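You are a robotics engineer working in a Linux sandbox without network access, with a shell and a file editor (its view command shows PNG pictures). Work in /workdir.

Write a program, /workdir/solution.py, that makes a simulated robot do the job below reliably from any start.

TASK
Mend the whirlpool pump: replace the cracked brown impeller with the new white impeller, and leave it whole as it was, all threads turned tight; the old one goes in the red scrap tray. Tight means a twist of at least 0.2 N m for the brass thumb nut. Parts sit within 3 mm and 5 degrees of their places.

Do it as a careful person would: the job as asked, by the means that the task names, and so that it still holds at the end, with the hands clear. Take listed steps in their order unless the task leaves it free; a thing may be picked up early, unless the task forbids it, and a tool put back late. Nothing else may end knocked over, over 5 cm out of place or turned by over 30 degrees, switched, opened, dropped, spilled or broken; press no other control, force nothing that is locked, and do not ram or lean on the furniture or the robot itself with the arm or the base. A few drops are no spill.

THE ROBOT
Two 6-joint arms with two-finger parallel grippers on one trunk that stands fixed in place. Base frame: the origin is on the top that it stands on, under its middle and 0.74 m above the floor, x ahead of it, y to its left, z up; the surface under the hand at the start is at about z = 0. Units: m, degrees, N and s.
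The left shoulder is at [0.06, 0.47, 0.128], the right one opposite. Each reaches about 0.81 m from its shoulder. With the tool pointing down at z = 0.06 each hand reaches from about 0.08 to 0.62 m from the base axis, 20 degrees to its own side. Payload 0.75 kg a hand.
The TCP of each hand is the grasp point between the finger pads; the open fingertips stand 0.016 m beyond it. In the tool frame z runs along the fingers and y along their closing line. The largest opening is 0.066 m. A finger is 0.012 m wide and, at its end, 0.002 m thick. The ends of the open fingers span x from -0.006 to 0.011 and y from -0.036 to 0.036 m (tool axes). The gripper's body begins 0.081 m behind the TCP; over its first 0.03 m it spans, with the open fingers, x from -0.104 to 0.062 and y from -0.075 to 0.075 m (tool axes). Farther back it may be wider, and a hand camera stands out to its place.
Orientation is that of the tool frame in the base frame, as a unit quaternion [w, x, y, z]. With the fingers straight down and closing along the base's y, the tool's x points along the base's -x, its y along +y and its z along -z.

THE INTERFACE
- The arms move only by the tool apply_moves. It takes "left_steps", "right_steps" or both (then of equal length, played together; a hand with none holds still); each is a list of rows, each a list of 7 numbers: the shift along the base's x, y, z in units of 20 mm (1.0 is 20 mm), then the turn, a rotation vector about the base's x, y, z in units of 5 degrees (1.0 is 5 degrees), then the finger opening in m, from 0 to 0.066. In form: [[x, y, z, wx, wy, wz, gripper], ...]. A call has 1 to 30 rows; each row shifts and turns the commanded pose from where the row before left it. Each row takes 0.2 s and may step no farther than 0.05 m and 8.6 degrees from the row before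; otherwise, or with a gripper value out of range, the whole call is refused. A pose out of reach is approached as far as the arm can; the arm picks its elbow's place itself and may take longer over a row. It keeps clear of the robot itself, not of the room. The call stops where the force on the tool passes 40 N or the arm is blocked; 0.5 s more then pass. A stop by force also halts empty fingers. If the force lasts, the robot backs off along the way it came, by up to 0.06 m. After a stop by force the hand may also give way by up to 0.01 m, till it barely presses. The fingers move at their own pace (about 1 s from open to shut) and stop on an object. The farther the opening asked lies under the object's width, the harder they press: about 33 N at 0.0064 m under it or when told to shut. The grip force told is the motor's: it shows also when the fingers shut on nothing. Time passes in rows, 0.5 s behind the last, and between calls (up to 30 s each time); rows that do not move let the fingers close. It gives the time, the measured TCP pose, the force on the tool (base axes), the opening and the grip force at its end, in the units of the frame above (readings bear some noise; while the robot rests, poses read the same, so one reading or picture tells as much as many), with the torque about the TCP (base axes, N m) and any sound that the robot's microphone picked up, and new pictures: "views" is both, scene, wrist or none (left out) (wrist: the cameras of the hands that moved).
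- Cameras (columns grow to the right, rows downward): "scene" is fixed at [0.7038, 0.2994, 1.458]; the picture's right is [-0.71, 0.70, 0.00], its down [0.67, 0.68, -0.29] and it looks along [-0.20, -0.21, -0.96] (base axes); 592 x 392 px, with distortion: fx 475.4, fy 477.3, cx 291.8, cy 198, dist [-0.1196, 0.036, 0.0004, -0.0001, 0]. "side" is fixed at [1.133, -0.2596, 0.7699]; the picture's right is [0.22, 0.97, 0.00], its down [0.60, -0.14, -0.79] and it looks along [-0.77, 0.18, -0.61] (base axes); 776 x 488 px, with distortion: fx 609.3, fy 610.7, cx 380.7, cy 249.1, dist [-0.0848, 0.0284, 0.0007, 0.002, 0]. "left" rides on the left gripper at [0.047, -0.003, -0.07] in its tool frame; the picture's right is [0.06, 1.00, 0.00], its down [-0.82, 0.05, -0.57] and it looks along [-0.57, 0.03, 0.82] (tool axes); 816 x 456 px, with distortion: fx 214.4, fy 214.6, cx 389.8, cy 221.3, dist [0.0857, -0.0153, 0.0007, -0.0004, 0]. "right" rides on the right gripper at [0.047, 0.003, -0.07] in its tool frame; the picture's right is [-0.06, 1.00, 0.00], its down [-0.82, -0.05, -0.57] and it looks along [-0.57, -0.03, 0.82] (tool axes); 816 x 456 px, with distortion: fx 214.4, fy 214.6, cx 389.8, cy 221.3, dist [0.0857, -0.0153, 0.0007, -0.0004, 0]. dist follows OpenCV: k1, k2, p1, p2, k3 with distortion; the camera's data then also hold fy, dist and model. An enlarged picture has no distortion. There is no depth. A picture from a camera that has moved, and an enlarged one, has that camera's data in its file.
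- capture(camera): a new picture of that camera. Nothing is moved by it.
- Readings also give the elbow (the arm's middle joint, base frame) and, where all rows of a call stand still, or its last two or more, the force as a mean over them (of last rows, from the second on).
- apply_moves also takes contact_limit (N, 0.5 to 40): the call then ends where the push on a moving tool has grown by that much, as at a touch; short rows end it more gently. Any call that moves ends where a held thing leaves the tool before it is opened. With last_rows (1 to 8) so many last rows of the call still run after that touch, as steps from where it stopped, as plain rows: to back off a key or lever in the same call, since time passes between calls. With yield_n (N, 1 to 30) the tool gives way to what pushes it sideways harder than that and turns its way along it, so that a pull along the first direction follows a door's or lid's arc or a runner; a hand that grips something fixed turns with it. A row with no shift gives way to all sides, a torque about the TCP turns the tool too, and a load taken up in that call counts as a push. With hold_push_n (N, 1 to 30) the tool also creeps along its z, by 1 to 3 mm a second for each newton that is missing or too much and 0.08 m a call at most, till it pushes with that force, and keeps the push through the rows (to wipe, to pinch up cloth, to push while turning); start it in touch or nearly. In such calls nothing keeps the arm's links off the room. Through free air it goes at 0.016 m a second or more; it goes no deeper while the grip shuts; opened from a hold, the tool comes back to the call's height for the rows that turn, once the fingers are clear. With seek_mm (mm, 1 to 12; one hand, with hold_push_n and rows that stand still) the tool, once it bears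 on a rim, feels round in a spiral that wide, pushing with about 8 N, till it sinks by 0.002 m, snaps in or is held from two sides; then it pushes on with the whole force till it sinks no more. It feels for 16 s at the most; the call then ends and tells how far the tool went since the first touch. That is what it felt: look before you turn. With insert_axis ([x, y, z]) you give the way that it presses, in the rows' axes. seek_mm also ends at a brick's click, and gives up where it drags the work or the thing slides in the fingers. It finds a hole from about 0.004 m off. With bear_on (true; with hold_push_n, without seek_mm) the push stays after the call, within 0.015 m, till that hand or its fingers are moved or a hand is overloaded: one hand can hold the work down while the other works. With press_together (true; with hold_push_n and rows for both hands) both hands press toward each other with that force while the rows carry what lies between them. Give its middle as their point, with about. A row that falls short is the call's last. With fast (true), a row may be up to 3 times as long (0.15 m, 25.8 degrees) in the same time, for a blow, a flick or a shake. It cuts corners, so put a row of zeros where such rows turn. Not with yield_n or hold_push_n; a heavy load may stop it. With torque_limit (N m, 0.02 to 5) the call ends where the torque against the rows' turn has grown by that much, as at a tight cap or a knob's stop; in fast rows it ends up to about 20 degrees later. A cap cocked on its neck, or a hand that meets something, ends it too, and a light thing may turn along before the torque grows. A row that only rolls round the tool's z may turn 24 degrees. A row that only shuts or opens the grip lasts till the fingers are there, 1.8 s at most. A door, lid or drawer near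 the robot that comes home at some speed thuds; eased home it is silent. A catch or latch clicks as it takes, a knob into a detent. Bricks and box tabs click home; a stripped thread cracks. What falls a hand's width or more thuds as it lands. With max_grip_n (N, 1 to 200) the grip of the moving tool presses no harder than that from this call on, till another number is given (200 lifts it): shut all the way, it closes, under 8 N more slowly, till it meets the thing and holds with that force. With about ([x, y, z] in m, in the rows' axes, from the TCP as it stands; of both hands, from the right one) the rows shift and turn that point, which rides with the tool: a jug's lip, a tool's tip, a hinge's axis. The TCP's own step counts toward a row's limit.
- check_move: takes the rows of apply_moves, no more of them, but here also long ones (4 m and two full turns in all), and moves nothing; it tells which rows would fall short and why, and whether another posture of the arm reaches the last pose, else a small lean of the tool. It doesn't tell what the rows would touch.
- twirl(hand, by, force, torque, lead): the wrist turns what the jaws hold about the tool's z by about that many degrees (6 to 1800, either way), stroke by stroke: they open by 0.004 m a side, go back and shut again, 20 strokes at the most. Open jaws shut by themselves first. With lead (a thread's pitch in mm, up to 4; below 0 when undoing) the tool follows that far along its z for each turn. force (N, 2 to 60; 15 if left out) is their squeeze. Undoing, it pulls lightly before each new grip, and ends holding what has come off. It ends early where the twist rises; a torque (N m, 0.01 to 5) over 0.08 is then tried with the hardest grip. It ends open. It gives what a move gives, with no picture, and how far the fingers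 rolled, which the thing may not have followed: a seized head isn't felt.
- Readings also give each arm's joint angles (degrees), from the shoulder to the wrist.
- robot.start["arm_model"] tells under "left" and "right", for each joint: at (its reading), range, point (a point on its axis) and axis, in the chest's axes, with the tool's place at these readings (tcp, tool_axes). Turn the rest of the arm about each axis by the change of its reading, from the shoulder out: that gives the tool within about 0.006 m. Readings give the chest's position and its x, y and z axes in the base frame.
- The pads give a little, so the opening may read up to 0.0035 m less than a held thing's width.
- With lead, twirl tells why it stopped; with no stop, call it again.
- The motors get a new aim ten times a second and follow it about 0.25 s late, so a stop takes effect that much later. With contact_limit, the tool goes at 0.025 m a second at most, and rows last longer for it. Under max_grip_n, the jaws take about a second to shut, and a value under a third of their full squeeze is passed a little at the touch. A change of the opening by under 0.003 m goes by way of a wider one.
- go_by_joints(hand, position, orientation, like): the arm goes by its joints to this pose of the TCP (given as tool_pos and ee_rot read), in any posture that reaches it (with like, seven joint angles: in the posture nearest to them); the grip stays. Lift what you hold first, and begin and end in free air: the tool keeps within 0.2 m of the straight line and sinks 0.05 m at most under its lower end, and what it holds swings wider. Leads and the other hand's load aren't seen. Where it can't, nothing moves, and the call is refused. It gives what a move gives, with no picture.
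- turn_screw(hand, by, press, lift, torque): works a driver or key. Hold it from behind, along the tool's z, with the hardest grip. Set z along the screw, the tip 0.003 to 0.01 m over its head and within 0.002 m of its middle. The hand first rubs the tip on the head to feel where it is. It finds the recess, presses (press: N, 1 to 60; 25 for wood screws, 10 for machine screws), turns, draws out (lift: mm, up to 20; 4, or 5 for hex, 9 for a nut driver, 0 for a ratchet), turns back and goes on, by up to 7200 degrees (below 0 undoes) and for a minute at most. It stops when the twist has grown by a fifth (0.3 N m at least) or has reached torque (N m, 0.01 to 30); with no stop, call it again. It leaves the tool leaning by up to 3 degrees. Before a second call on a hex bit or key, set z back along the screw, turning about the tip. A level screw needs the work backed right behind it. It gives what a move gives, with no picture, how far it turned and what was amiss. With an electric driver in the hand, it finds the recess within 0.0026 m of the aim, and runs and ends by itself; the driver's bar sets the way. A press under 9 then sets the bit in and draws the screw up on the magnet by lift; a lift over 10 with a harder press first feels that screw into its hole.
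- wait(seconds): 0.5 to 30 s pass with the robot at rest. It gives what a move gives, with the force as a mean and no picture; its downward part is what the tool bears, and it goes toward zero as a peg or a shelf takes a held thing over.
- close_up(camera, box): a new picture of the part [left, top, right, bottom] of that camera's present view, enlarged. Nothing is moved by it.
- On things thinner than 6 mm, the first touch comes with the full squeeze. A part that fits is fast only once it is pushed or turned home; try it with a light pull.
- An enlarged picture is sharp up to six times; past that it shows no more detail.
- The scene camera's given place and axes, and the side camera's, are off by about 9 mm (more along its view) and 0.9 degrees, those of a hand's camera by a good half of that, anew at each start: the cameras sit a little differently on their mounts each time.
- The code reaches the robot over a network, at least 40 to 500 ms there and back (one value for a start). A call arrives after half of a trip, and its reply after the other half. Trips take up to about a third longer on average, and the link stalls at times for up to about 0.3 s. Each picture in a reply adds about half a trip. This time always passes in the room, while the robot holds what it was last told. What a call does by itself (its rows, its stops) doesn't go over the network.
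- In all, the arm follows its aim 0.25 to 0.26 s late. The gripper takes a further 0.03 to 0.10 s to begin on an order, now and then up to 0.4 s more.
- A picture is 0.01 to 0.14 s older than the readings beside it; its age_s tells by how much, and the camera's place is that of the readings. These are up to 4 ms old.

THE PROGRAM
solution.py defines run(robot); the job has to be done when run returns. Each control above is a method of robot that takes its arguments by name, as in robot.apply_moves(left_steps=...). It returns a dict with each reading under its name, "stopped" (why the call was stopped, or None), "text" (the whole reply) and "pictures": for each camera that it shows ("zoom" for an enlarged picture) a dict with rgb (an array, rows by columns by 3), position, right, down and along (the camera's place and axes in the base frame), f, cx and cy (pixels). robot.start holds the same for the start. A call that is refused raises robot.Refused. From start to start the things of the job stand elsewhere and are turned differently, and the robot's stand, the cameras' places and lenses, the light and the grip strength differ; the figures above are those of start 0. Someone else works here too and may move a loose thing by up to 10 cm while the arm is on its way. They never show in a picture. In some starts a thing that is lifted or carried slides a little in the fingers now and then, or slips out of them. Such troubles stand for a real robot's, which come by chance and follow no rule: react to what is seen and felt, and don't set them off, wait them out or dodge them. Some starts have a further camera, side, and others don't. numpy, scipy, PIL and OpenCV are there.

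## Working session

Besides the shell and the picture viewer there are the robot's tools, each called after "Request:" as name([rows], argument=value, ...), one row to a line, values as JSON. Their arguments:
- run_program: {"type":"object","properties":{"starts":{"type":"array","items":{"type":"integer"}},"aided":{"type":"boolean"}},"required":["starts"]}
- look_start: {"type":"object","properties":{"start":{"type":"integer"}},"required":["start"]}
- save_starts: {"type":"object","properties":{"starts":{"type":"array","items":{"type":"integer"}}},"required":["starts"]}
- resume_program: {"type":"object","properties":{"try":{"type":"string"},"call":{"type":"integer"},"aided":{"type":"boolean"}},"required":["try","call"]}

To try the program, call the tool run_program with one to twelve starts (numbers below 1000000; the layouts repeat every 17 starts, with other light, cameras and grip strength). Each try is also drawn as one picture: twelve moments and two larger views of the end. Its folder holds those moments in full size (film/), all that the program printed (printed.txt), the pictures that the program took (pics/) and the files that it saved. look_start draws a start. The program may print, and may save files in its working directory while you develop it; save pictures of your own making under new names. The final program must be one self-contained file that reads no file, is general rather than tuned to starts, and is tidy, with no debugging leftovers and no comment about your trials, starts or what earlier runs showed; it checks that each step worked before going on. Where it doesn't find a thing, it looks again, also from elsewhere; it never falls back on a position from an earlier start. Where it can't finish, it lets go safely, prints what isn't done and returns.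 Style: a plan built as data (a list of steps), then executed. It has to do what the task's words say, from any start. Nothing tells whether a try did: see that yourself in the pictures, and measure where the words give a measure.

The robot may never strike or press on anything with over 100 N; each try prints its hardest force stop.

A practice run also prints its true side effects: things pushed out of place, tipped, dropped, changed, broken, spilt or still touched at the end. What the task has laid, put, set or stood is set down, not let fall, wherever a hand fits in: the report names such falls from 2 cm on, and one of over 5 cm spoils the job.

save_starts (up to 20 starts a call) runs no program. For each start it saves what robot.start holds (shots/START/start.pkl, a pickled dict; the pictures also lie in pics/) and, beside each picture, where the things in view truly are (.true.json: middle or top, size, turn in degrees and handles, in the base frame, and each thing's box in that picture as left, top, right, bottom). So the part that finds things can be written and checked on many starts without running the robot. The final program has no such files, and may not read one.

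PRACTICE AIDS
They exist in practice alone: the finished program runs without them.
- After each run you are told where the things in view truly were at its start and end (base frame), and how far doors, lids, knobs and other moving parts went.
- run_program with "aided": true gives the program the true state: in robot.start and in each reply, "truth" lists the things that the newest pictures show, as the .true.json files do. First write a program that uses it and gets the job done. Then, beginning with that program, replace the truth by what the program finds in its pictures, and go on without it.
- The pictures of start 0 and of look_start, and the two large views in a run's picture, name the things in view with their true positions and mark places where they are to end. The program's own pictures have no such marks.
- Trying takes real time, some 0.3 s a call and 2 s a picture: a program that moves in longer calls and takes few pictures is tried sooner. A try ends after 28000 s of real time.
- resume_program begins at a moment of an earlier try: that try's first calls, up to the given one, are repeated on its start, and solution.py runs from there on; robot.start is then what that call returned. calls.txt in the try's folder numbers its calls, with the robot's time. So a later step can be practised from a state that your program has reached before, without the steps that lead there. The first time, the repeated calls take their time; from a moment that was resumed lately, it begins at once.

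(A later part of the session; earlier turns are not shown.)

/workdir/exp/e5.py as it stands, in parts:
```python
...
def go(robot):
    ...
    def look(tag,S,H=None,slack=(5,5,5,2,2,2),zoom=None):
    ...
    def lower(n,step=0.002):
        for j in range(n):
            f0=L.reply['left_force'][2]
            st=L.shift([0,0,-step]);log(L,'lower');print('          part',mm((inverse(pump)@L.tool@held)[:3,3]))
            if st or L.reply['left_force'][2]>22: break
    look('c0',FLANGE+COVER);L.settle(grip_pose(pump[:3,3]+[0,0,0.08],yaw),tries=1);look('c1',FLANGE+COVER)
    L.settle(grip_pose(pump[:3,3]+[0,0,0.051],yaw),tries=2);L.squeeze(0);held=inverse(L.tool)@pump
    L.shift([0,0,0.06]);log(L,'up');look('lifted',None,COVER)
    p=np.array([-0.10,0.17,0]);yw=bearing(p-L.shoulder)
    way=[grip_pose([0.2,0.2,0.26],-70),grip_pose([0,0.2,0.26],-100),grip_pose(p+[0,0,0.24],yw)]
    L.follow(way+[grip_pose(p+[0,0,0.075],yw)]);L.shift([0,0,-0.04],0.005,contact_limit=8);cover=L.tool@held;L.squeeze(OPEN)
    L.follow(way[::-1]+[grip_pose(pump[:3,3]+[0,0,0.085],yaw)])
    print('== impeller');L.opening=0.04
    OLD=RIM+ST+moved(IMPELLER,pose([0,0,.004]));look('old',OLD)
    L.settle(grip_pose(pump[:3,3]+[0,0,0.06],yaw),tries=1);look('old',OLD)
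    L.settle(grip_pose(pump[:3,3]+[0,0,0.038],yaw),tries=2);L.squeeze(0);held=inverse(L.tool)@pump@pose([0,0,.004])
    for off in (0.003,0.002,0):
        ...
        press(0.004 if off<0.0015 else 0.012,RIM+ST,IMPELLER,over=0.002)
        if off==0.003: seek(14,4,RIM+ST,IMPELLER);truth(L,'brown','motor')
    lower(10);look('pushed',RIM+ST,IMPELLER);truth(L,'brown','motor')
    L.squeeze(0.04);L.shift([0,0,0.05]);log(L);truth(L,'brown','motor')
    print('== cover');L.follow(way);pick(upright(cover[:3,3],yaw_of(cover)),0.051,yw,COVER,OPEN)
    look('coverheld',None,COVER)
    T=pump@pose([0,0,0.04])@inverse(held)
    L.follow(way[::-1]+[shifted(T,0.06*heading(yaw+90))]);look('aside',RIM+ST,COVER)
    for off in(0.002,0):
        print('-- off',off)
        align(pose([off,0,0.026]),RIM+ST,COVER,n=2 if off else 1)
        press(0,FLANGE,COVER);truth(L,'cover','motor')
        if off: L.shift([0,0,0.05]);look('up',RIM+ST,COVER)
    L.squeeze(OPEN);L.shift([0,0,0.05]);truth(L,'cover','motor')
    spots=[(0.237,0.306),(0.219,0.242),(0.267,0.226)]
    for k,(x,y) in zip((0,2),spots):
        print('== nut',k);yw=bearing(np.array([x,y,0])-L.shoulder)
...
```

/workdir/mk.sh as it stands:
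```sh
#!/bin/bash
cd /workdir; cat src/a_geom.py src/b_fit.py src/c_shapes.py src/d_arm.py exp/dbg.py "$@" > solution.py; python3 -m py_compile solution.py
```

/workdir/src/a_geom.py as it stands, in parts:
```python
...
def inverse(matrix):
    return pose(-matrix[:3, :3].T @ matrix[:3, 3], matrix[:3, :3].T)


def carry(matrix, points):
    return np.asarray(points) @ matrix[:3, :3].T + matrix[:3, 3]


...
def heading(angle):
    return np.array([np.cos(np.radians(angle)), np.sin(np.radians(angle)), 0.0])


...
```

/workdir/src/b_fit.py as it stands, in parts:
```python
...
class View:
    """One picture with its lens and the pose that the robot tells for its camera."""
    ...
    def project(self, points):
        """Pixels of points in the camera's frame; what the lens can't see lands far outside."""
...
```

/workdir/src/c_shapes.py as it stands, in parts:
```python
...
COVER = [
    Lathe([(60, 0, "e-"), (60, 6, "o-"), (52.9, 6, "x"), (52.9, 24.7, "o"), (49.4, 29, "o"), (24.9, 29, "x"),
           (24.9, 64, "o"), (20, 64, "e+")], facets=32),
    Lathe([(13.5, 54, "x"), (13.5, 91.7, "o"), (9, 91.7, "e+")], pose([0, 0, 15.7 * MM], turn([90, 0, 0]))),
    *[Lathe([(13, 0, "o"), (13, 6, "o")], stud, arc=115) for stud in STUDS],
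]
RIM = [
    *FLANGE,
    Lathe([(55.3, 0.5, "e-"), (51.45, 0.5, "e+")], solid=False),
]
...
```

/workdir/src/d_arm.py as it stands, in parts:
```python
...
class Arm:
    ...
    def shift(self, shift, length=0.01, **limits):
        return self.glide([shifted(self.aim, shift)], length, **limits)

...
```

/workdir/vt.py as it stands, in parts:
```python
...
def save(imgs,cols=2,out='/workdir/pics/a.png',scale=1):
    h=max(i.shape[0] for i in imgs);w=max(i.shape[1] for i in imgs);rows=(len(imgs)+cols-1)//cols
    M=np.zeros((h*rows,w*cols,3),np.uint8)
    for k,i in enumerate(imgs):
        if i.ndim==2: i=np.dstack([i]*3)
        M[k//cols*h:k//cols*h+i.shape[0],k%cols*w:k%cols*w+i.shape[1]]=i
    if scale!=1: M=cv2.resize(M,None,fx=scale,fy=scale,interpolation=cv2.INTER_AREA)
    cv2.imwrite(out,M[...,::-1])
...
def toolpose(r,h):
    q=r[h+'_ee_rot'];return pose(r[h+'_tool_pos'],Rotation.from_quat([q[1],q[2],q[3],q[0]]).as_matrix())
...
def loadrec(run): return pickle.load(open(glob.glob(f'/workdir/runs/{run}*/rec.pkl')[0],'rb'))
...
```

Request:
resume_program(try="010_start0", call=372, aided=true)

```text
start 0: the program crashed; ended at 835 s after 66 calls; force stops 0; side effects: none; picture: runs/015_start0/film.png
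truly, at the start (base frame, m): pump motor middle [0.295, 0.034, 0.081], turned 119.0 degrees; pump cover middle [0.295, 0.034, 0.167], turned 119.0 degrees; new white impeller middle [0.561, -0.096, 0.016], turned -178.0 degrees; brass thumb nut middle [0.227, -0.004, 0.16], turned 119.0 degrees; brass thumb nut middle [0.354, -0.017, 0.16], turned 119.0 degrees; brass thumb nut middle [0.283, 0.111, 0.16], turned 119.0 degrees; cracked brown impeller middle [0.295, 0.034, 0.155], turned 119.0 degrees; red scrap tray middle [0.098, 0.16, 0.015], turned 150.0 degrees; pump leaflet middle [0.378, -0.398, 0.133], turned 140.0 degrees; green spares tray middle [0.516, -0.248, 0.007], turned 135.0 degrees
truly, at the end (base frame, m): pump motor middle [0.294, 0.035, 0.081], turned 119.0 degrees; pump cover middle [-0.11, 0.168, 0.032], turned 64.0 degrees; new white impeller middle [0.561, -0.096, 0.016], turned -178.0 degrees; brass thumb nut middle [0.267, 0.226, 0.019], turned 151.0 degrees; brass thumb nut middle [0.219, 0.242, 0.019], turned 1.0 degrees; brass thumb nut middle [0.237, 0.306, 0.019], turned 122.0 degrees; cracked brown impeller middle [0.294, 0.035, 0.155], turned 119.0 degrees; scrap top [0.098, 0.16, 0.004], turned 150.0 degrees; pump leaflet middle [0.378, -0.398, 0.133], turned 140.0 degrees; red scrap tray middle [0.098, 0.16, 0.015], turned 150.0 degrees; yellow t-shirt middle [0.277, -0.644, 0.034]; red t-shirt middle [-0.284, -0.099, 0.034]
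  -0.1  0.2] w 0.0229 F [2.7, -4.1, 18.8] T [0.33, 0.23, -0.03] 
          part [-0.1 -0.   4.2]
lower    l t 804.6 p [298.   39.  171.5] lag [1.6 2.3 7.3] [-0.1 -0.3  0.2] w 0.0229 F [1.6, -2.6, 20.3] T [0.29, 0.26, 0.01] 
          part [-0.3 -0.1  4.1]
lower    l t 805.9 p [298.   39.1 171.5] lag [1.6 2.4 9.3] [-0.5 -0.5  0.2] w 0.0229 F [3.9, -4.5, 21.0] T [0.3, 0.19, -0.01] 
          part [-0.4 -0.1  4.1]
lower    l t 807.1 p [298.   39.1 171.4] lag [ 1.6  2.4 11.2] [-0.8 -0.5  0.3] w 0.0229 F [2.8, -4.2, 21.9] T [0.3, 0.26, -0.01] 
          part [-0.6 -0.1  4. ]
lower    l t 808.3 p [298.   39.1 171.4] lag [ 1.6  2.4 13.2] [-0.8 -0.6  0.3] w 0.0229 F [2.1, -2.9, 23.2] T [0.24, 0.24, -0.02] 
          part [-0.6 -0.1  4. ]
    held 0.88 125
    pushed pump 0.86 322 twist [-2.4  0.1  0. ] [298.   38.9 134.4] yaw 117.5 ax [-0.  0.]
       part in pump [ 0.  -0.1  4.1] yaw 0.5 ax [ 0.3 -0.1]
    TRUTH ('brown', [([0.294, 0.035, 0.155], 118.0, 0)]) ('motor', [([0.294, 0.035, 0.081], 119.0, 0)])
         l t 813.3 p [296.4  38.9 200.5] lag [ 0.   2.2 -7.7] [0.9 0.5 0.2] w 0.0401 F [-9.5, 17.5, -7.4] T [-0.16, -0.18, 0.06] 
    TRUTH ('brown', [([0.294, 0.035, 0.155], 119.0, 0)]) ('motor', [([0.294, 0.035, 0.081], 119.0, 0)])
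== cover
    found 0.78 585 [-94.8 170.3  -0.9] yaw 61.5 ax [-1.8  0.8]
    near 0.77 513 [-95.6 170.5  -1.1] yaw 61.5 ax [-1.9  0.8]
shut     l t 829.5 p [-95.6 171.   49.1] lag [ 1.2 -0.1 -0.5] [ 0.4 -0.3 -0.2] w 0.0499 F [-1.5, -3.0, 4.9] T [0.16, -0.26, -0.03] 
lifted   l t 831.3 p [-93.  176.7  76.8] lag [  3.8   5.6 -12.8] [ 2.1 -0.9 -0.2] w 0.0499 F [-0.1, -0.7, -10.2] T [-0.23, 0.07, -0.04] 
    held 0.77 368
       part in pump [ 302.3  281.7 -107.6] yaw -56.0 ax [0.9 1.7]
Traceback (most recent call last):
  File "solution.py", line 628, in run
    try: go(robot)
         ~~^^^^^^^
  File "solution.py", line 696, in go
    L.follow(way[::-1]+[shifted(T,0.06*heading(yaw+90))]);look('aside',RIM+ST,COVER)
    ~~~~~~~~^^^^^^^^^^^^^^^^^^^^^^^^^^^^^^^^^^^^^^^^^^^^^
  File "solution.py", line 500, in follow
    raise Trouble(f"the {self.side} arm was stopped: {stopped}")
<run_path>.Trouble: the left arm was stopped: stopped in row 8 (left hand): the held thing left the tool; the commanded pose is now the measured one
```

```bash
cd /workdir && grep -v "^    held\| pump 0\.\|^    err" runs/015_start0/printed.txt | cut -c1-330 | sed 's/; the commanded pose now lies.*//' | head -n 130
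```

```text
sync     l t 724.0 p [287.6  53.9 227.2] lag [ 0.1 -0.1 -2.5] [ 0.4  0.2 -0. ] w 0.066 F [0.8, -2.4, 5.3] T [0.13, 0.07, 0.0] 
sync     r t 725.1 p [ 299.3 -472.7  335.1] lag [ 0.1  0.  -0.3] [0. 0. 0.] w 0.0661 F [-0.4, 0.2, 4.0] T [0.0, -0.03, -0.05] 
up       l t 735.0 p [297.1  37.7 239.6] lag [ 1.1  1.  -9.2] [1.3 0.6 0.1] w 0.0493 F [-11.6, 19.3, -12.0] T [-0.17, -0.18, 0.0] 
       part in pump [ 1.   1.  54.5] yaw -0.4 ax [-0.4  0.1]
== impeller
-- off 0.003
pulled   l t 763.2 p [297.2  40.  217.5] lag [-0.6  1.6 -1.6] [0.5 0.2 0. ] w 0.0229 F [-9.5, 18.9, -9.2] T [-0.17, -0.18, 0.05]  heard: pop
       part in pump [ 2.   0.2 50. ] yaw 0.1 ax [-0.2  0.1]
       part in pump [ 1.7  1.1 29.5] yaw -0.1 ax [ 0.2 -0.1]
pressed  l t 771.6 p [297.6  39.2 175.8] lag [ 0.9 -0.7  0.4] [ 0.2 -0.2 -0.3] w 0.0229 F [4.3, -7.3, 6.0] T [0.24, 0.05, 0.02] 
       part in pump [0.5 0.2 7.6] yaw 0.2 ax [-0.1 -0.1]
seek     l t 774.6 p [297.9  39.  171.7] lag [ 1.2 -0.9 -3.7] [-0.8 -0.7 -0.3] w 0.0229 F [-6.8, 11.3, -9.2] T [-0.23, -0.24, 0.03] stopped in row 2 (left hand): it sank and bears again, or is held from two sides; the commanded pose is now the measured one the left tool went since the first touch: [0.0004, -0.0001, -0.0007] hear
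   took 3.0
       part in pump [ 0.  -0.1  4.2] yaw 0.3 ax [0.  0.1]
sync     l t 776.5 p [297.9  39.  171.7] lag [0. 0. 0.] [0. 0. 0.] w 0.0229 F [-1.5, 2.7, 6.9] T [0.0, 0.07, 0.03] 
    TRUTH ('brown', [([0.294, 0.035, 0.155], 118.0, 0)]) ('motor', [([0.294, 0.035, 0.081], 119.0, 0)])
-- off 0.002
pulled   l t 779.4 p [296.9  40.3 213.4] lag [-1.   1.3 -8.3] [1.  0.6 0.2] w 0.0229 F [-9.6, 19.0, -9.6] T [-0.21, -0.07, 0.01]  heard: pop
       part in pump [ 2.4 -0.  45.8] yaw -0.0 ax [-0.6  0.1]
       part in pump [ 1.1  1.4 29.7] yaw -0.1 ax [ 0.  -0.5]
pressed  l t 787.6 p [297.5  39.3 173.7] lag [ 2.4  1.1 -7.4] [0.8 0.4 0. ] w 0.0229 F [4.7, -9.5, 4.6] T [0.26, 0.03, -0.01] 
       part in pump [0.4 0.3 6.1] yaw 0.2 ax [-0.3 -0.4]
-- off 0
pulled   l t 790.5 p [296.1  40.  222.2] lag [ 1.   1.8 -8.9] [1.  0.4 0. ] w 0.0229 F [-9.7, 17.5, -9.4] T [-0.19, -0.21, 0.08] 
       part in pump [ 3.2  1.3 54.4] yaw -0.0 ax [-0.4 -0.2]
       part in pump [-1.5  0.5 31.3] yaw 0.0 ax [ 0.5 -0.5]
pressed  l t 799.1 p [298.1  38.8 171.7] lag [ 1.7  2.1 -0.5] [0.7 0.2 0.2] w 0.0229 F [4.5, -6.3, 15.0] T [0.21, 0.1, -0.02]  heard: snap
       part in pump [ 0.  -0.1  4.3] yaw 0.4 ax [-0.3 -0.1]
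lower    l t 801.1 p [298.   38.9 171.6] lag [1.6 2.2 1.4] [0.6 0.1 0.2] w 0.0229 F [4.0, -6.9, 15.9] T [0.35, 0.25, -0.05] 
          part [ 0.1 -0.   4.2]
lower    l t 802.3 p [298.   39.  171.6] lag [1.6 2.3 3.4] [ 0.2 -0.   0.2] w 0.0229 F [3.9, -5.7, 17.3] T [0.29, 0.24, 0.0] 
          part [-0.1 -0.1  4.2]
lower    l t 803.4 p [298.   39.  171.6] lag [1.6 2.3 5.4] [ 0.  -0.1  0.2] w 0.0229 F [2.7, -4.1, 18.8] T [0.33, 0.23, -0.03] 
          part [-0.1 -0.   4.2]
lower    l t 804.6 p [298.   39.  171.5] lag [1.6 2.3 7.3] [-0.1 -0.3  0.2] w 0.0229 F [1.6, -2.6, 20.3] T [0.29, 0.26, 0.01] 
          part [-0.3 -0.1  4.1]
lower    l t 805.9 p [298.   39.1 171.5] lag [1.6 2.4 9.3] [-0.5 -0.5  0.2] w 0.0229 F [3.9, -4.5, 21.0] T [0.3, 0.19, -0.01] 
          part [-0.4 -0.1  4.1]
lower    l t 807.1 p [298.   39.1 171.4] lag [ 1.6  2.4 11.2] [-0.8 -0.5  0.3] w 0.0229 F [2.8, -4.2, 21.9] T [0.3, 0.26, -0.01] 
          part [-0.6 -0.1  4. ]
lower    l t 808.3 p [298.   39.1 171.4] lag [ 1.6  2.4 13.2] [-0.8 -0.6  0.3] w 0.0229 F [2.1, -2.9, 23.2] T [0.24, 0.24, -0.02] 
          part [-0.6 -0.1  4. ]
       part in pump [ 0.  -0.1  4.1] yaw 0.5 ax [ 0.3 -0.1]
    TRUTH ('brown', [([0.294, 0.035, 0.155], 118.0, 0)]) ('motor', [([0.294, 0.035, 0.081], 119.0, 0)])
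         l t 813.3 p [296.4  38.9 200.5] lag [ 0.   2.2 -7.7] [0.9 0.5 0.2] w 0.0401 F [-9.5, 17.5, -7.4] T [-0.16, -0.18, 0.06] 
    TRUTH ('brown', [([0.294, 0.035, 0.155], 119.0, 0)]) ('motor', [([0.294, 0.035, 0.081], 119.0, 0)])
== cover
    found 0.78 585 [-94.8 170.3  -0.9] yaw 61.5 ax [-1.8  0.8]
    near 0.77 513 [-95.6 170.5  -1.1] yaw 61.5 ax [-1.9  0.8]
shut     l t 829.5 p [-95.6 171.   49.1] lag [ 1.2 -0.1 -0.5] [ 0.4 -0.3 -0.2] w 0.0499 F [-1.5, -3.0, 4.9] T [0.16, -0.26, -0.03] 
lifted   l t 831.3 p [-93.  176.7  76.8] lag [  3.8   5.6 -12.8] [ 2.1 -0.9 -0.2] w 0.0499 F [-0.1, -0.7, -10.2] T [-0.23, 0.07, -0.04] 
       part in pump [ 302.3  281.7 -107.6] yaw -56.0 ax [0.9 1.7]
Traceback (most recent call last):
  File "solution.py", line 628, in run
    try: go(robot)
         ~~^^^^^^^
  File "solution.py", line 696, in go
    L.follow(way[::-1]+[shifted(T,0.06*heading(yaw+90))]);look('aside',RIM+ST,COVER)
    ~~~~~~~~^^^^^^^^^^^^^^^^^^^^^^^^^^^^^^^^^^^^^^^^^^^^^
  File "solution.py", line 500, in follow
    raise Trouble(f"the {self.side} arm was stopped: {stopped}")
<run_path>.Trouble: the left arm was stopped: stopped in row 8 (left hand): the held thing left the tool; the commanded pose is now the measured one
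```

```bash
cd /workdir && python3 - <<'E'
s=open('exp/e5.py').read()
a=s.index("    p=np.array([-0.10,0.17,0])");b=s.index("    for off in(0.002,0):")
s=s[:a]+"    L.shift(0.06*heading(yaw+90));look('aside',RIM+ST,COVER)\n"+s[b:]
open('exp/e5.py','w').write(s)
E
./mk.sh exp/e5.py
```

```text
(no output)
```

Request:
resume_program(try="010_start0", call=372, aided=true)

```text
start 0: the program ran to its end; ended at 1135 s after 216 calls; force stops 0; side effects: none; picture: runs/016_start0/film.png
truly, at the start (base frame, m): pump motor middle [0.295, 0.034, 0.081], turned 119.0 degrees; pump cover middle [0.295, 0.034, 0.167], turned 119.0 degrees; new white impeller middle [0.561, -0.096, 0.016], turned -178.0 degrees; brass thumb nut middle [0.227, -0.004, 0.16], turned 119.0 degrees; brass thumb nut middle [0.354, -0.017, 0.16], turned 119.0 degrees; brass thumb nut middle [0.283, 0.111, 0.16], turned 119.0 degrees; cracked brown impeller middle [0.295, 0.034, 0.155], turned 119.0 degrees; red scrap tray middle [0.098, 0.16, 0.015], turned 150.0 degrees; pump leaflet middle [0.378, -0.398, 0.133], turned 140.0 degrees; green spares tray middle [0.516, -0.248, 0.007], turned 135.0 degrees
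truly, at the end (base frame, m): pump motor middle [0.29, 0.033, 0.081], turned 119.0 degrees; pump cover middle [0.291, 0.034, 0.167], turned 119.0 degrees; new white impeller middle [0.573, -0.104, 0.016], turned -178.0 degrees; brass thumb nut middle [0.267, 0.226, 0.019], turned 151.0 degrees; brass thumb nut middle [0.543, -0.074, 0.012], turned 55.0 degrees; brass thumb nut middle [0.222, -0.005, 0.16], turned 60.0 degrees; cracked brown impeller middle [0.29, 0.033, 0.155], turned 119.0 degrees; pump leaflet middle [0.378, -0.398, 0.133], turned 140.0 degrees; red scrap tray middle [0.098, 0.16, 0.015], turned 150.0 degrees; yellow t-shirt middle [0.277, -0.644, 0.034]; green spares tray middle [0.516, -0.248, 0.007], turned 135.0 degrees
81], 119.0, 0)])
stroke3  l t 1068.0 p [341.   10.2 180.4] lag [-48.4 120.7  48.8] [0.4 1.7 3.1] w 0.0 F [-12.4, 19.6, -7.6] T [-0.1, -0.18, 0.04] 
    -146.6
    TRUTH ('nut', [([0.267, 0.226, 0.019], 151.0, 0), ([0.543, -0.074, 0.012], 55.0, 84), ([0.222, -0.005, 0.16], 60.0, 0)]) ('motor', [([0.29, 0.033, 0.081], 119.0, 0)])
stroke4  l t 1080.0 p [340.9  10.  180.6] lag [-48.5 120.5  49. ] [0.3 1.6 3.2] w 0.0 F [-13.2, 20.3, -8.7] T [-0.17, -0.17, 0.01] 
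    -146.5
    TRUTH ('nut', [([0.267, 0.226, 0.019], 151.0, 0), ([0.543, -0.074, 0.012], 55.0, 84), ([0.222, -0.005, 0.16], 60.0, 0)]) ('motor', [([0.29, 0.033, 0.081], 119.0, 0)])
stroke5  l t 1091.7 p [340.8   9.9 181.2] lag [-48.6 120.4  49.6] [0.1 1.8 3.3] w 0.0 F [-12.2, 19.0, -7.1] T [-0.1, -0.18, 0.03] 
    -146.3
    TRUTH ('nut', [([0.267, 0.226, 0.019], 151.0, 0), ([0.543, -0.074, 0.012], 55.0, 84), ([0.222, -0.005, 0.16], 60.0, 0)]) ('motor', [([0.29, 0.033, 0.081], 119.0, 0)])
stroke6  l t 1103.4 p [340.6  10.5 180.6] lag [-48.8 121.   49. ] [0.3 1.7 2.8] w 0.0 F [-8.0, 12.4, -4.5] T [0.01, -0.08, 0.01] 
    -146.8
    TRUTH ('nut', [([0.267, 0.226, 0.019], 151.0, 0), ([0.543, -0.074, 0.012], 55.0, 84), ([0.222, -0.005, 0.16], 60.0, 0)]) ('motor', [([0.29, 0.033, 0.081], 119.0, 0)])
stroke7  l t 1114.9 p [340.7   9.4 180. ] lag [-48.7 119.9  48.4] [0.4 1.8 3.2] w 0.0 F [-0.6, 1.2, 1.8] T [0.27, -0.01, 0.08] 
    -146.5
    TRUTH ('nut', [([0.267, 0.226, 0.019], 151.0, 0), ([0.543, -0.074, 0.012], 55.0, 84), ([0.222, -0.005, 0.16], 60.0, 0)]) ('motor', [([0.29, 0.033, 0.081], 119.0, 0)])
stroke8  l t 1126.9 p [340.5  10.1 180.7] lag [-48.9 120.6  49.1] [0.3 1.7 3.2] w 0.0003 F [-9.5, 14.1, -4.4] T [0.07, -0.08, 0.01] 
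    -146.5
    TRUTH ('nut', [([0.267, 0.226, 0.019], 151.0, 0), ([0.543, -0.074, 0.012], 55.0, 84), ([0.222, -0.005, 0.16], 60.0, 0)]) ('motor', [([0.29, 0.033, 0.081], 119.0, 0)])
    held 0.32 45
    tight pump 0.65 186 twist [-1.3  0.8  0. ] [294.1  38.6 135.1] yaw 118.7 ax [-0. -0.]
       part in pump [-48.  -27.1  10.2] yaw 91.7 ax [ 1.4 -1. ]
    TRUTH ('nut', [([0.267, 0.226, 0.019], 151.0, 0), ([0.543, -0.074, 0.012], 55.0, 84), ([0.222, -0.005, 0.16], 60.0, 0)]) ('motor', [([0.29, 0.033, 0.081], 119.0, 0)])
open     l t 1131.1 p [340.7  10.1 178.1] lag [-48.7 120.6  46.5] [0.3 1.7 3.2] w 0.0381 F [9.3, -16.0, 6.5] T [0.26, 0.08, 0.03] 
         l t 1135.2 p [341.9  11.1 195.7] lag [-47.5 121.6  24.1] [ 1.2 -0.9  2.9] w 0.0381 F [4.9, -9.1, 4.4] T [0.23, 0.02, 0.05]
```

```bash
cd /workdir && grep -v "^    held\| pump 0\.\|^    err" runs/016_start0/printed.txt | sed 's/; the commanded pose [a-z ]*measured one//; s/; the commanded pose now lies.*got//; s/(.nut., \[(\[0.267, 0.226, 0.019\], 151.0, 0),//' | cut -c1-300 | head -n 130
```

```text
sync     l t 724.0 p [287.6  53.9 227.2] lag [ 0.1 -0.1 -2.5] [ 0.4  0.2 -0. ] w 0.066 F [0.8, -2.4, 5.3] T [0.13, 0.07, 0.0] 
sync     r t 725.1 p [ 299.3 -472.7  335.1] lag [ 0.1  0.  -0.3] [0. 0. 0.] w 0.0661 F [-0.4, 0.2, 4.0] T [0.0, -0.03, -0.05] 
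up       l t 737.0 p [297.9  37.5 239.2] lag [ 1.   1.  -9.2] [1.  0.6 0.2] w 0.0492 F [-10.9, 19.6, -12.7] T [-0.15, -0.2, 0.03] 
       part in pump [ 0.2  1.1 53.7] yaw -0.0 ax [-0.3 -0.2]
       part in pump [  1.1 -57.9  53.1] yaw -0.5 ax [-0.4 -0.6]
-- off 0.002
       part in pump [ 2.2  2.1 26.5] yaw -0.3 ax [-0.  -0.5]
       part in pump [ 1.8 -1.3 25.4] yaw 0.1 ax [0.  0.3]
pressed  l t 755.1 p [298.9  37.7 185.2] lag [ 2.4  0.2 -0.2] [ 0.2 -0.  -0.4] w 0.0492 F [7.3, -11.8, 16.0] T [0.27, 0.31, -0.04] 
       part in pump [ 0.6 -0.8 -0. ] yaw -0.3 ax [ 0.2 -0.3]
    TRUTH ('cover', [([0.295, 0.035, 0.167], 119.0, 0)]) ('motor', [([0.294, 0.035, 0.081], 119.0, 0)])
       part in pump [ 3.4  0.1 40.9] yaw -0.2 ax [-0.2 -0.2]
-- off 0
       part in pump [-0.3  0.7 25. ] yaw -0.1 ax [ 0.1 -0.2]
pressed  l t 768.0 p [298.5  36.6 185.1] lag [ 2.2  1.  -1.3] [ 0.3  0.1 -0.1] w 0.0492 F [8.0, -11.8, 16.0] T [0.29, 0.23, -0.04] 
       part in pump [ 0.1  0.1 -0. ] yaw -0.4 ax [ 0.2 -0.4]
    TRUTH ('cover', [([0.294, 0.034, 0.167], 119.0, 0)]) ('motor', [([0.294, 0.035, 0.081], 119.0, 0)])
    TRUTH ('cover', [([0.294, 0.035, 0.167], 118.0, 0)]) ('motor', [([0.294, 0.035, 0.081], 119.0, 0)])
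== nut 0
    found 0.82 132 [240.1 310.2  -0.9] yaw 0.0 ax [-0. -0.]
    near 0.84 138 [239.9 310.2  -0.2] yaw 0.0 ax [ 0.1 -0.1]
shut     l t 787.7 p [239.7 310.8  35.7] lag [ 0.4  1.2 -1.6] [ 0.2 -0.1 -0. ] w 0.0262 F [-0.3, 0.0, 6.0] T [-0.04, 0.08, 0.04] 
lifted   l t 789.4 p [236.  314.5  67.8] lag [-3.3  4.9 -9.5] [1.5 1.  0.1] w 0.0262 F [0.3, 0.2, -9.6] T [-0.07, -0.25, -0.06] 
       part in pump [ 1.8 78.1 44.6] yaw -144.9 ax [-1.7 -0. ]
-- off 0.002
       part in pump [-0.8 77.7 24.7] yaw -144.9 ax [ 0.3 -1.1]
       part in pump [-1.6 78.2 26.4] yaw -144.5 ax [ 0.4 -0.1]
pressed  l t 809.0 p [231.3  -3.5 189.8] lag [ 2.2 -1.2  4.9] [-0.6 -0.3  0.3] w 0.0262 F [5.5, -15.9, 20.0] T [0.23, 0.21, -0.05] 
       part in pump [-3.2 78.3 20.1] yaw -145.3 ax [ 0.9 -0.2]
seek     l t 828.3 p [230.9  -0.9 178.8] lag [ 1.8  1.4 -6.1] [-0.3  0.5 -1.7] w 0.0258 F [-1.3, -7.4, 22.1] T [0.27, 0.12, -0.03]  the left tool went since the first touch: [-0.0002, 0.0005, -0.0036]
   took 19.299999999999955
       part in pump [-1.9 78.3  8.8] yaw -146.4 ax [ 0.6 -0.8]
sync     l t 830.4 p [230.9  -0.8 178.7] lag [ 0.   0.1 -0.1] [0. 0. 0.] w 0.0258 F [-1.4, 3.4, 6.0] T [-0.27, -0.07, -0.02] 
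    TRUTH  ([0.219, 0.242, 0.019], 1.0, 0), ([0.225, -0.002, 0.166], 95.0, 0)]) ('motor', [([0.294, 0.035, 0.081], 119.0, 0)])
       part in pump [-0.9 78.  35.5] yaw -145.9 ax [-0.4 -0.8]
-- off 0.0012
       part in pump [-0.7 77.8 25.4] yaw -145.8 ax [ 0.7 -0. ]
       part in pump [-0.9 78.2 26.2] yaw -145.9 ax [0.6 0.7]
pressed  l t 848.0 p [229.8  -0.7 178.8] lag [ 1.7  1.5 -2.7] [0.9 0.2 0.2] w 0.0258 F [5.1, -12.3, 14.3] T [0.33, 0.09, 0.01] 
       part in pump [ 0.1 77.4 11.9] yaw -145.7 ax [0.6 0.2]
    TRUTH  ([0.219, 0.242, 0.019], 1.0, 0), ([0.224, -0.002, 0.166], 96.0, 0)]) ('motor', [([0.293, 0.035, 0.081], 118.0, 0)])
       part in pump [ 1.4 78.  40.9] yaw -145.7 ax [0.7 0.1]
-- off 0
       part in pump [-0.7 78.5 23.2] yaw -145.6 ax [ 0.6 -0. ]
       part in pump [ 0.1 78.1 25.8] yaw -145.7 ax [-0.1 -0.1]
pressed  l t 867.4 p [229.8  -0.9 179.1] lag [ 1.2  0.6 -2.2] [0.9 0.1 0.2] w 0.0258 F [5.3, -14.9, 15.7] T [0.33, 0.05, 0.02] 
       part in pump [ 0.2 77.5 11.9] yaw -145.6 ax [ 0.5 -0.1]
    TRUTH  ([0.219, 0.242, 0.019], 1.0, 0), ([0.224, -0.002, 0.166], 96.0, 0)]) ('motor', [([0.293, 0.035, 0.081], 118.0, 0)])
back     l t 871.2 p [233.9   0.9 177.4] lag [ 5.3  2.4 -3.9] [ 1.   0.1 -0.6] w 0.0252 F [5.9, -8.4, 11.6] T [0.05, 0.16, -0.2] 
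first    l t 874.2 p [224.6   1.  175.1] lag [-4.   2.5 -6.2] [1.7 0.5 0.2] w 0.0233 F [1.8, -7.3, 13.6] T [0.22, 0.07, 0.11] 
       part in pump [ 4.6 78.8  9.2] yaw 64.3 ax [-9.4 -0.3]
    TRUTH  ([0.219, 0.242, 0.019], 1.0, 0), ([0.224, -0.006, 0.165], -111.0, 0)])
stroke0  l t 888.1 p [227.1  -0.9 170.9] lag [ -1.5   0.6 -10.4] [1.7 0.3 0.5] w 0.0225 F [1.1, -3.0, 2.4] T [0.13, -0.15, 0.02] 
    -149.9
    TRUTH  ([0.219, 0.242, 0.019], 1.0, 0), ([0.223, -0.006, 0.165], -40.0, 0)]) ('motor', [([0.291, 0.033, 0.081], 120.0, 0)])
stroke1  l t 899.7 p [228.3  -1.6 169.8] lag [ -0.3  -0.1 -11.5] [1.5 0.3 0.5] w 0.0224 F [3.9, -8.9, 3.9] T [0.44, -0.17, 0.07] 
    -150.0
    TRUTH  ([0.219, 0.242, 0.019], 1.0, 0), ([0.223, -0.006, 0.164], 32.0, 0)]) ('motor', [([0.291, 0.033, 0.081], 120.0, 0)])
stroke2  l t 911.9 p [228.   -1.3 168.7] lag [ -0.6   0.2 -12.6] [1.8 0.4 0.5] w 0.0223 F [-0.3, 2.0, 0.3] T [0.27, -0.03, 0.01] 
    -150.0
    TRUTH  ([0.219, 0.242, 0.019], 1.0, 0), ([0.223, -0.006, 0.163], 103.0, 0)]) ('motor', [([0.291, 0.033, 0.081], 120.0, 0)])
stroke3  l t 923.8 p [228.3  -1.8 167.3] lag [ -0.3  -0.3 -14. ] [1.7 0.3 0.6] w 0.0221 F [-3.4, 8.1, -3.0] T [0.41, -0.02, 0.01] 
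    -149.9
    TRUTH  ([0.219, 0.242, 0.019], 1.0, 0), ([0.223, -0.006, 0.162], 176.0, 0)]) ('motor', [([0.291, 0.033, 0.081], 120.0, 0)])
stroke4  l t 935.5 p [228.6  -2.  167.3] lag [  0.   -0.5 -14. ] [1.6 0.4 0.6] w 0.0222 F [1.8, -4.9, 0.4] T [0.46, -0.13, 0.07] 
    -150.0
    TRUTH  ([0.219, 0.242, 0.019], 1.0, 0), ([0.223, -0.006, 0.161], -112.0, 0)]) ('motor', [([0.291, 0.033, 0.081], 120.0, 0)])
stroke5  l t 947.5 p [228.6  -1.8 167.2] lag [  0.   -0.3 -14.1] [1.6 0.2 0.6] w 0.0227 F [3.7, -11.2, 0.8] T [0.34, -0.16, 0.02] 
    -150.0
    TRUTH  ([0.219, 0.242, 0.019], 1.0, 0), ([0.222, -0.005, 0.161], -40.0, 0)]) ('motor', [([0.29, 0.033, 0.081], 119.0, 0)])
stroke6  l t 958.8 p [226.9  -0.9 166.6] lag [0. 0. 0.] [0. 0. 0.] w 0.0224 F [-2.0, 8.0, 0.2] T [-0.47, 0.13, -0.38] stopped in row 13 (left hand): the torque grew by the amount asked
    -110.0
    TRUTH  ([0.219, 0.242, 0.019], 1.0, 0), ([0.222, -0.005, 0.16], 72.0, 0)]) ('motor', [([0.29, 0.033, 0.081], 119.0, 0)])
more     l t 960.5 p [226.9  -0.9 166.6] lag [0. 0. 0.] [ 0.2 -0.3  3.7] w 0.0224 F [-2.6, 6.5, 0.7] T [-0.24, -0.35, 0.2] 
    -109.3
more     l t 961.9 p [226.7  -0.9 166.6] lag [-0.2  0.   0. ] [ 0.2 -0.5  5.2] w 0.0224 F [-2.0, 3.4, 0.0] T [-0.28, -0.21, 0.43] 
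    -110.8
more     l t 963.1 p [226.7  -0.9 166.6] lag [-0.2  0.   0. ] [ 0.2 -0.6  5.6] w 0.0224 F [-0.6, 0.0, 0.5] T [0.03, -0.01, 0.5] 
    -113.3
more     l t 964.4 p [226.7  -0.9 166.5] lag [-0.2  0.  -0.1] [ 0.2 -0.5  5.8] w 0.0224 F [-3.8, 8.2, 0.9] T [0.02, -0.21, 0.49] 
    -116.3
more     l t 965.6 p [226.8  -0.9 166.5] lag [-0.1  0.  -0.1] [ 0.1 -0.4  6.2] w 0.0224 F [-0.9, -1.5, 1.1] T [0.14, 0.07, 0.61] 
    -118.8
more     l t 967.0 p [227.1  -1.  166.4] lag [ 0.2 -0.1 -0.2] [ 0.1 -0.3  5.9] w 0.0228 F [2.4, -8.1, 7.8] T [0.27, 0.02, 0.56] 
    -122.2
more     l t 968.3 p [227.3  -1.1 166.3] lag [ 0.4 -0.2 -0.3] [ 0.1 -0.4  6.6] w 0.0229 F [-5.5, 13.3, -1.0] T [0.07, -0.05, 0.65] 
    -124.6
more     l t 969.4 p [227.8  -1.3 166.1] lag [ 0.9 -0.4 -0.5] [-0.  -0.2  6.1] w 0.0228 F [-1.8, 0.3, 0.3] T [0.38, -0.16, 0.56] 
    -128.2
       part in pump [-0.2 77.2 -0.2] yaw 86.6 ax [-9.6 -2.2]
    TRUTH  ([0.219, 0.242, 0.019], 1.0, 0), ([0.222, -0.005, 0.16], 60.0, 0)]) ('motor', [([0.29, 0.033, 0.081], 119.0, 0)])
open     l t 972.3 p [227.4  -0.1 166.3] lag [ 0.5  0.8 -0.3] [0.3 0.4 2.6] w 0.0377 F [-4.8, 13.2, -5.8] T [-0.24, -0.05, 0.02] 
         l t 976.7 p [227.9  -0.6 209.2] lag [1.  0.3 2.6] [ 1.8 -1.   1.9] w 0.0377 F [-2.4, 9.3, -2.5] T [0.12, 0.03, 0.01] 
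== nut 2
    found 0.81 131 [223.1 247.   -0.6] yaw 0.0 ax [ 0.1 -0.1]
    near 0.84 134 [223.2 246.9  -0.8] yaw 0.0 ax [ 0.1 -0.1]
shut     l t 989.4 p [222.4 246.2  35.2] lag [-0.1 -0.1  9.3] [ 1.3 -0.7  2.3] w 0.0259 F [3.7, -4.4, 7.4] T [0.25, 0.12, -0.09] 
lifted   l t 991.2 p [218.7 251.7  67. ] lag [-3.8  5.4  1.1] [2.2 0.1 2.3] w 0.0259 F [0.1, -0.4, -8.7] T [-0.11, -0.2, -0.09] 
       part in pump [-26.7 -30.   59. ] yaw -118.7 ax [-1.4  1.6]
-- off 0
       part in pump [-47.7 -29.6  30.9] yaw -118.0 ax [-1.3 -0.5]
       part in pump [-48.6 -29.7  31.2] yaw -118.3 ax [-1.6  0.1]
pressed  l t 1008.1 p [347.2  11.2 179.1] lag [-42.2 121.7  47.5] [ 1.2 -1.4  3.6] w 0.0262 F [14.7, -21.2, 11.3] T [0.18, 0.18, 0.01] 
       part in pump [-48.4 -34.4   9.2] yaw -117.5 ax [-0.4  0.5]
    TRUTH  ([0.344, 0.008, 0.163], 7.0, 1), ([0.222, -0.005, 0.16], 60.0, 0)]) ('motor', [([0.29, 0.033, 0.081], 119.0, 0)])
    TRUTH  ([0.543, -0.074, 0.012], 55.0, 84), ([0.222, -0.005, 0.16], 60.0, 0)])
first    l t 1020.8 p [340.6  10.3 180.3] lag [-48.8 120.8  48.7] [0.3 1.9 2.9] w 0.0 F [-12.1, 17.6, -7.6] T [-0.13, -0.13, 0.02] 
       part in pump [-47.6 -27.5  10. ] yaw 91.6 ax [ 2.1 -0.9]
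    TRUTH  ([0.543, -0.074, 0.012], 55.0, 84), ([0.222, -0.005, 0.16], 60.0, 0)])
stroke0  l t 1033.5 p [341.   10.  180.6] lag [-48.4 120.5  49. ] [0.3 1.7 2.8] w 0.0 F [-10.7, 15.0, -5.5] T [-0.09, -0.14, 0.0] 
    -146.8
    TRUTH  ([0.543, -0.074, 0.012], 55.0, 84), ([0.222, -0.005, 0.16], 60.0, 0)]) ('motor', [([0.29, 0.033, 0.081], 119.0, 0)])
stroke1  l t 1045.1 p [340.4   9.8 180.6] lag [-49.  120.3  49. ] [0.3 1.9 3.1] w 0.0 F [-4.4, 7.8, -2.0] T [0.1, -0.04, 0.03] 
    -146.6
    TRUTH  ([0.543, -0.074, 0.012], 55.0, 84), ([0.222, -0.005, 0.16], 60.0, 0)]) ('motor', [([0.29, 0.033, 0.081], 119.0, 0)])
stroke2  l t 1056.7 p [340.9  10.3 180.3] lag [-48.5 120.8  48.7] [0.3 1.7 3.1] w 0.0001 F [-7.2, 10.9, -3.5] T [0.04, -0.05, 0.01] 
    -146.7
    TRUTH  ([0.543, -0.074, 0.012], 55.0, 84), ([0.222, -0.005, 0.16], 60.0, 0)]) ('motor', [([0.29, 0.033, 0.081], 119.0, 0)])
stroke3  l t 1068.0 p [341.   10.2 180.4] lag [-48.4 120.7  48.8] [0.4 1.7 3.1] w 0.0 F [-12.4, 19.6, -7.6] T [-0.1, -0.18, 0.04] 
    -146.6
    TRUTH  ([0.543, -0.074, 0.012], 55.0, 84), ([0.222, -0.005, 0.16], 60.0, 0)]) ('motor', [([0.29, 0.033, 0.081], 119.0, 0)])
stroke4  l t 1080.0 p [340.9  10.  180.6] lag [-48.5 120.5  49. ] [0.3 1.6 3.2] w 0.0 F [-13.2, 20.3, -8.7] T [-0.17, -0.17, 0.01] 
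    -146.5
    TRUTH  ([0.543, -0.074, 0.012], 55.0, 84), ([0.222, -0.005, 0.16], 60.0, 0)]) ('motor', [([0.29, 0.033, 0.081], 119.0, 0)])
stroke5  l t 1091.7 p [340.8   9.9 181.2] lag [-48.6 120.4  49.6] [0.1 1.8 3.3] w 0.0 F [-12.2, 19.0, -7.1] T [-0.1, -0.18, 0.03] 
    -146.3
    TRUTH  ([0.543, -0.074, 0.012], 55.0, 84), ([0.222, -0.005, 0.16], 60.0, 0)]) ('motor', [([0.29, 0.033, 0.081], 119.0, 0)])
stroke6  l t 1103.4 p [340.6  10.5 180.6] lag [-48.8 121.   49. ] [0.3 1.7 2.8] w 0.0 F [-8.0, 12.4, -4.5] T [0.01, -0.08, 0.01] 
    -146.8
    TRUTH  ([0.543, -0.074, 0.012], 55.0, 84), ([0.222, -0.005, 0.16], 60.0, 0)]) ('motor', [([0.29, 0.033, 0.081], 119.0, 0)])
```

```bash
cd /workdir && export OMP_NUM_THREADS=1 && cat > t9.py <<'E'
from vt import *
R=loadrec('016')
for r in R:
    if r.get('held') is not None and r['tag'] in('nut','pressed','sought','up','turned','tight'): print(r['tag'],(r['held'][:3,3]*1000).round(1),np.degrees(r['held'][:2,2]).round(1),r['width'])
st=pickle.load(open('shots/0/start.pkl','rb'))
print(st['arm_model']['left'])
ims=[]
for s in (0,3,5,9):
    st=pickle.load(open(f'shots/{s}/start.pkl','rb'))
    if 'side' not in st['pictures']: continue
    v=View(st['pictures']['side']);img=cv2.resize(v.rgb,None,fx=2,fy=2,interpolation=cv2.INTER_CUBIC)
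    img=(255*(img/255.)**0.55).astype(np.uint8)
    for h in('left','right'):
        T=toolpose(st,h)
        B=np.array([[x,y,z] for z in(-.081,-.111) for x,y in((-.104,-.075),(.062,-.075),(.062,.075),(-.104,.075))])
        P=(v.project(carry(inverse(v.pose)@T,B))*2).astype(np.int32)
        cv2.polylines(img,[P[:4],P[4:]],True,(0,255,0),1)
        cv2.circle(img,tuple((v.project(carry(inverse(v.pose)@T,[.047,0,-.07]))*2).astype(int)),4,(255,0,0),-1)
    ims.append(img[:620])
save(ims[:2],cols=1)
E
python3 t9.py
```

```text
pressed [ 0.9 -0.2 50.6] [-0.2  0.3] 0.0492
up [ 0.4 -0.2 50.6] [0.5 0.2] 0.0492
pressed [ 0.5 -0.2 50.5] [0.4 0.3] 0.0492
nut [-0.  -0.2 35.6] [0.1 0.5] 0.0262
pressed [-0.5 -0.5 35.4] [0.4 1.1] 0.0262
sought [ 0.1 -0.9 35. ] [0.4 1.3] 0.0258
up [ 0.1 -0.3 34.8] [0.6 1.2] 0.0258
pressed [ 1.5 -0.1 32.1] [2.3 0.6] 0.0258
up [ 1.2 -0.2 32.6] [2.8 0.6] 0.0258
pressed [ 0.6 -0.  32.1] [4.5 0.5] 0.0258
turned [ 0.3 -0.3 31.1] [4.1 0.5] 0.0233
tight [ 0.5  0.2 31.2] [4.1 0.5] 0.0228
nut [ 0.6 -0.1 35.7] [-0.7  0.2] 0.0262
pressed [ 1.3 -0.  35.3] [-2.3  0.1] 0.0262
turned [ 1.6 -0.4 35.4] [-2.2  0.2] 0.0
tight [ 1.6 -0.8 35.4] [-2.1  0.3] 0.0003
{'at': [59.77, 10.04, 0.0, 62.85, 0.0, 108.07, 59.51], 'range': [[-175.0, 175.0], [-104.0, 70.0], [0.0, 0.0], [2.0, 178.0], [-175.0, 175.0], [-105.0, 126.0], [-175.0, 175.0]], 'point': [[0.06, 0.47, -0.048], [0.06, 0.47, 0.0], [0.06, 0.47, 0.0], [0.1159, 0.3741, 0.2851], [0.2121, 0.209, 0.3439], [0.2602, 0.1264, 0.3733], [0.2594, 0.1279, 0.2686]], 'axis': [[0.0, 0.0, -1.0], [0.864, 0.5035, 0.0], [0.0, 0.0, 0.0], [0.864, 0.5035, 0.0], [-0.4812, 0.8258, -0.2942], [0.864, 0.5035, 0.0001], [0.0084, -0.0145, 0.9999]], 'slides': [False, False, False, False, False, False, False], 'tcp': [0.2586, 0.1293, 0.1736], 'tool_axes':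 [[-1.0, 0.0037, 0.0076], [0.0038, 0.9999, 0.0145], [-0.0076, 0.0145, -0.9999]]}
```

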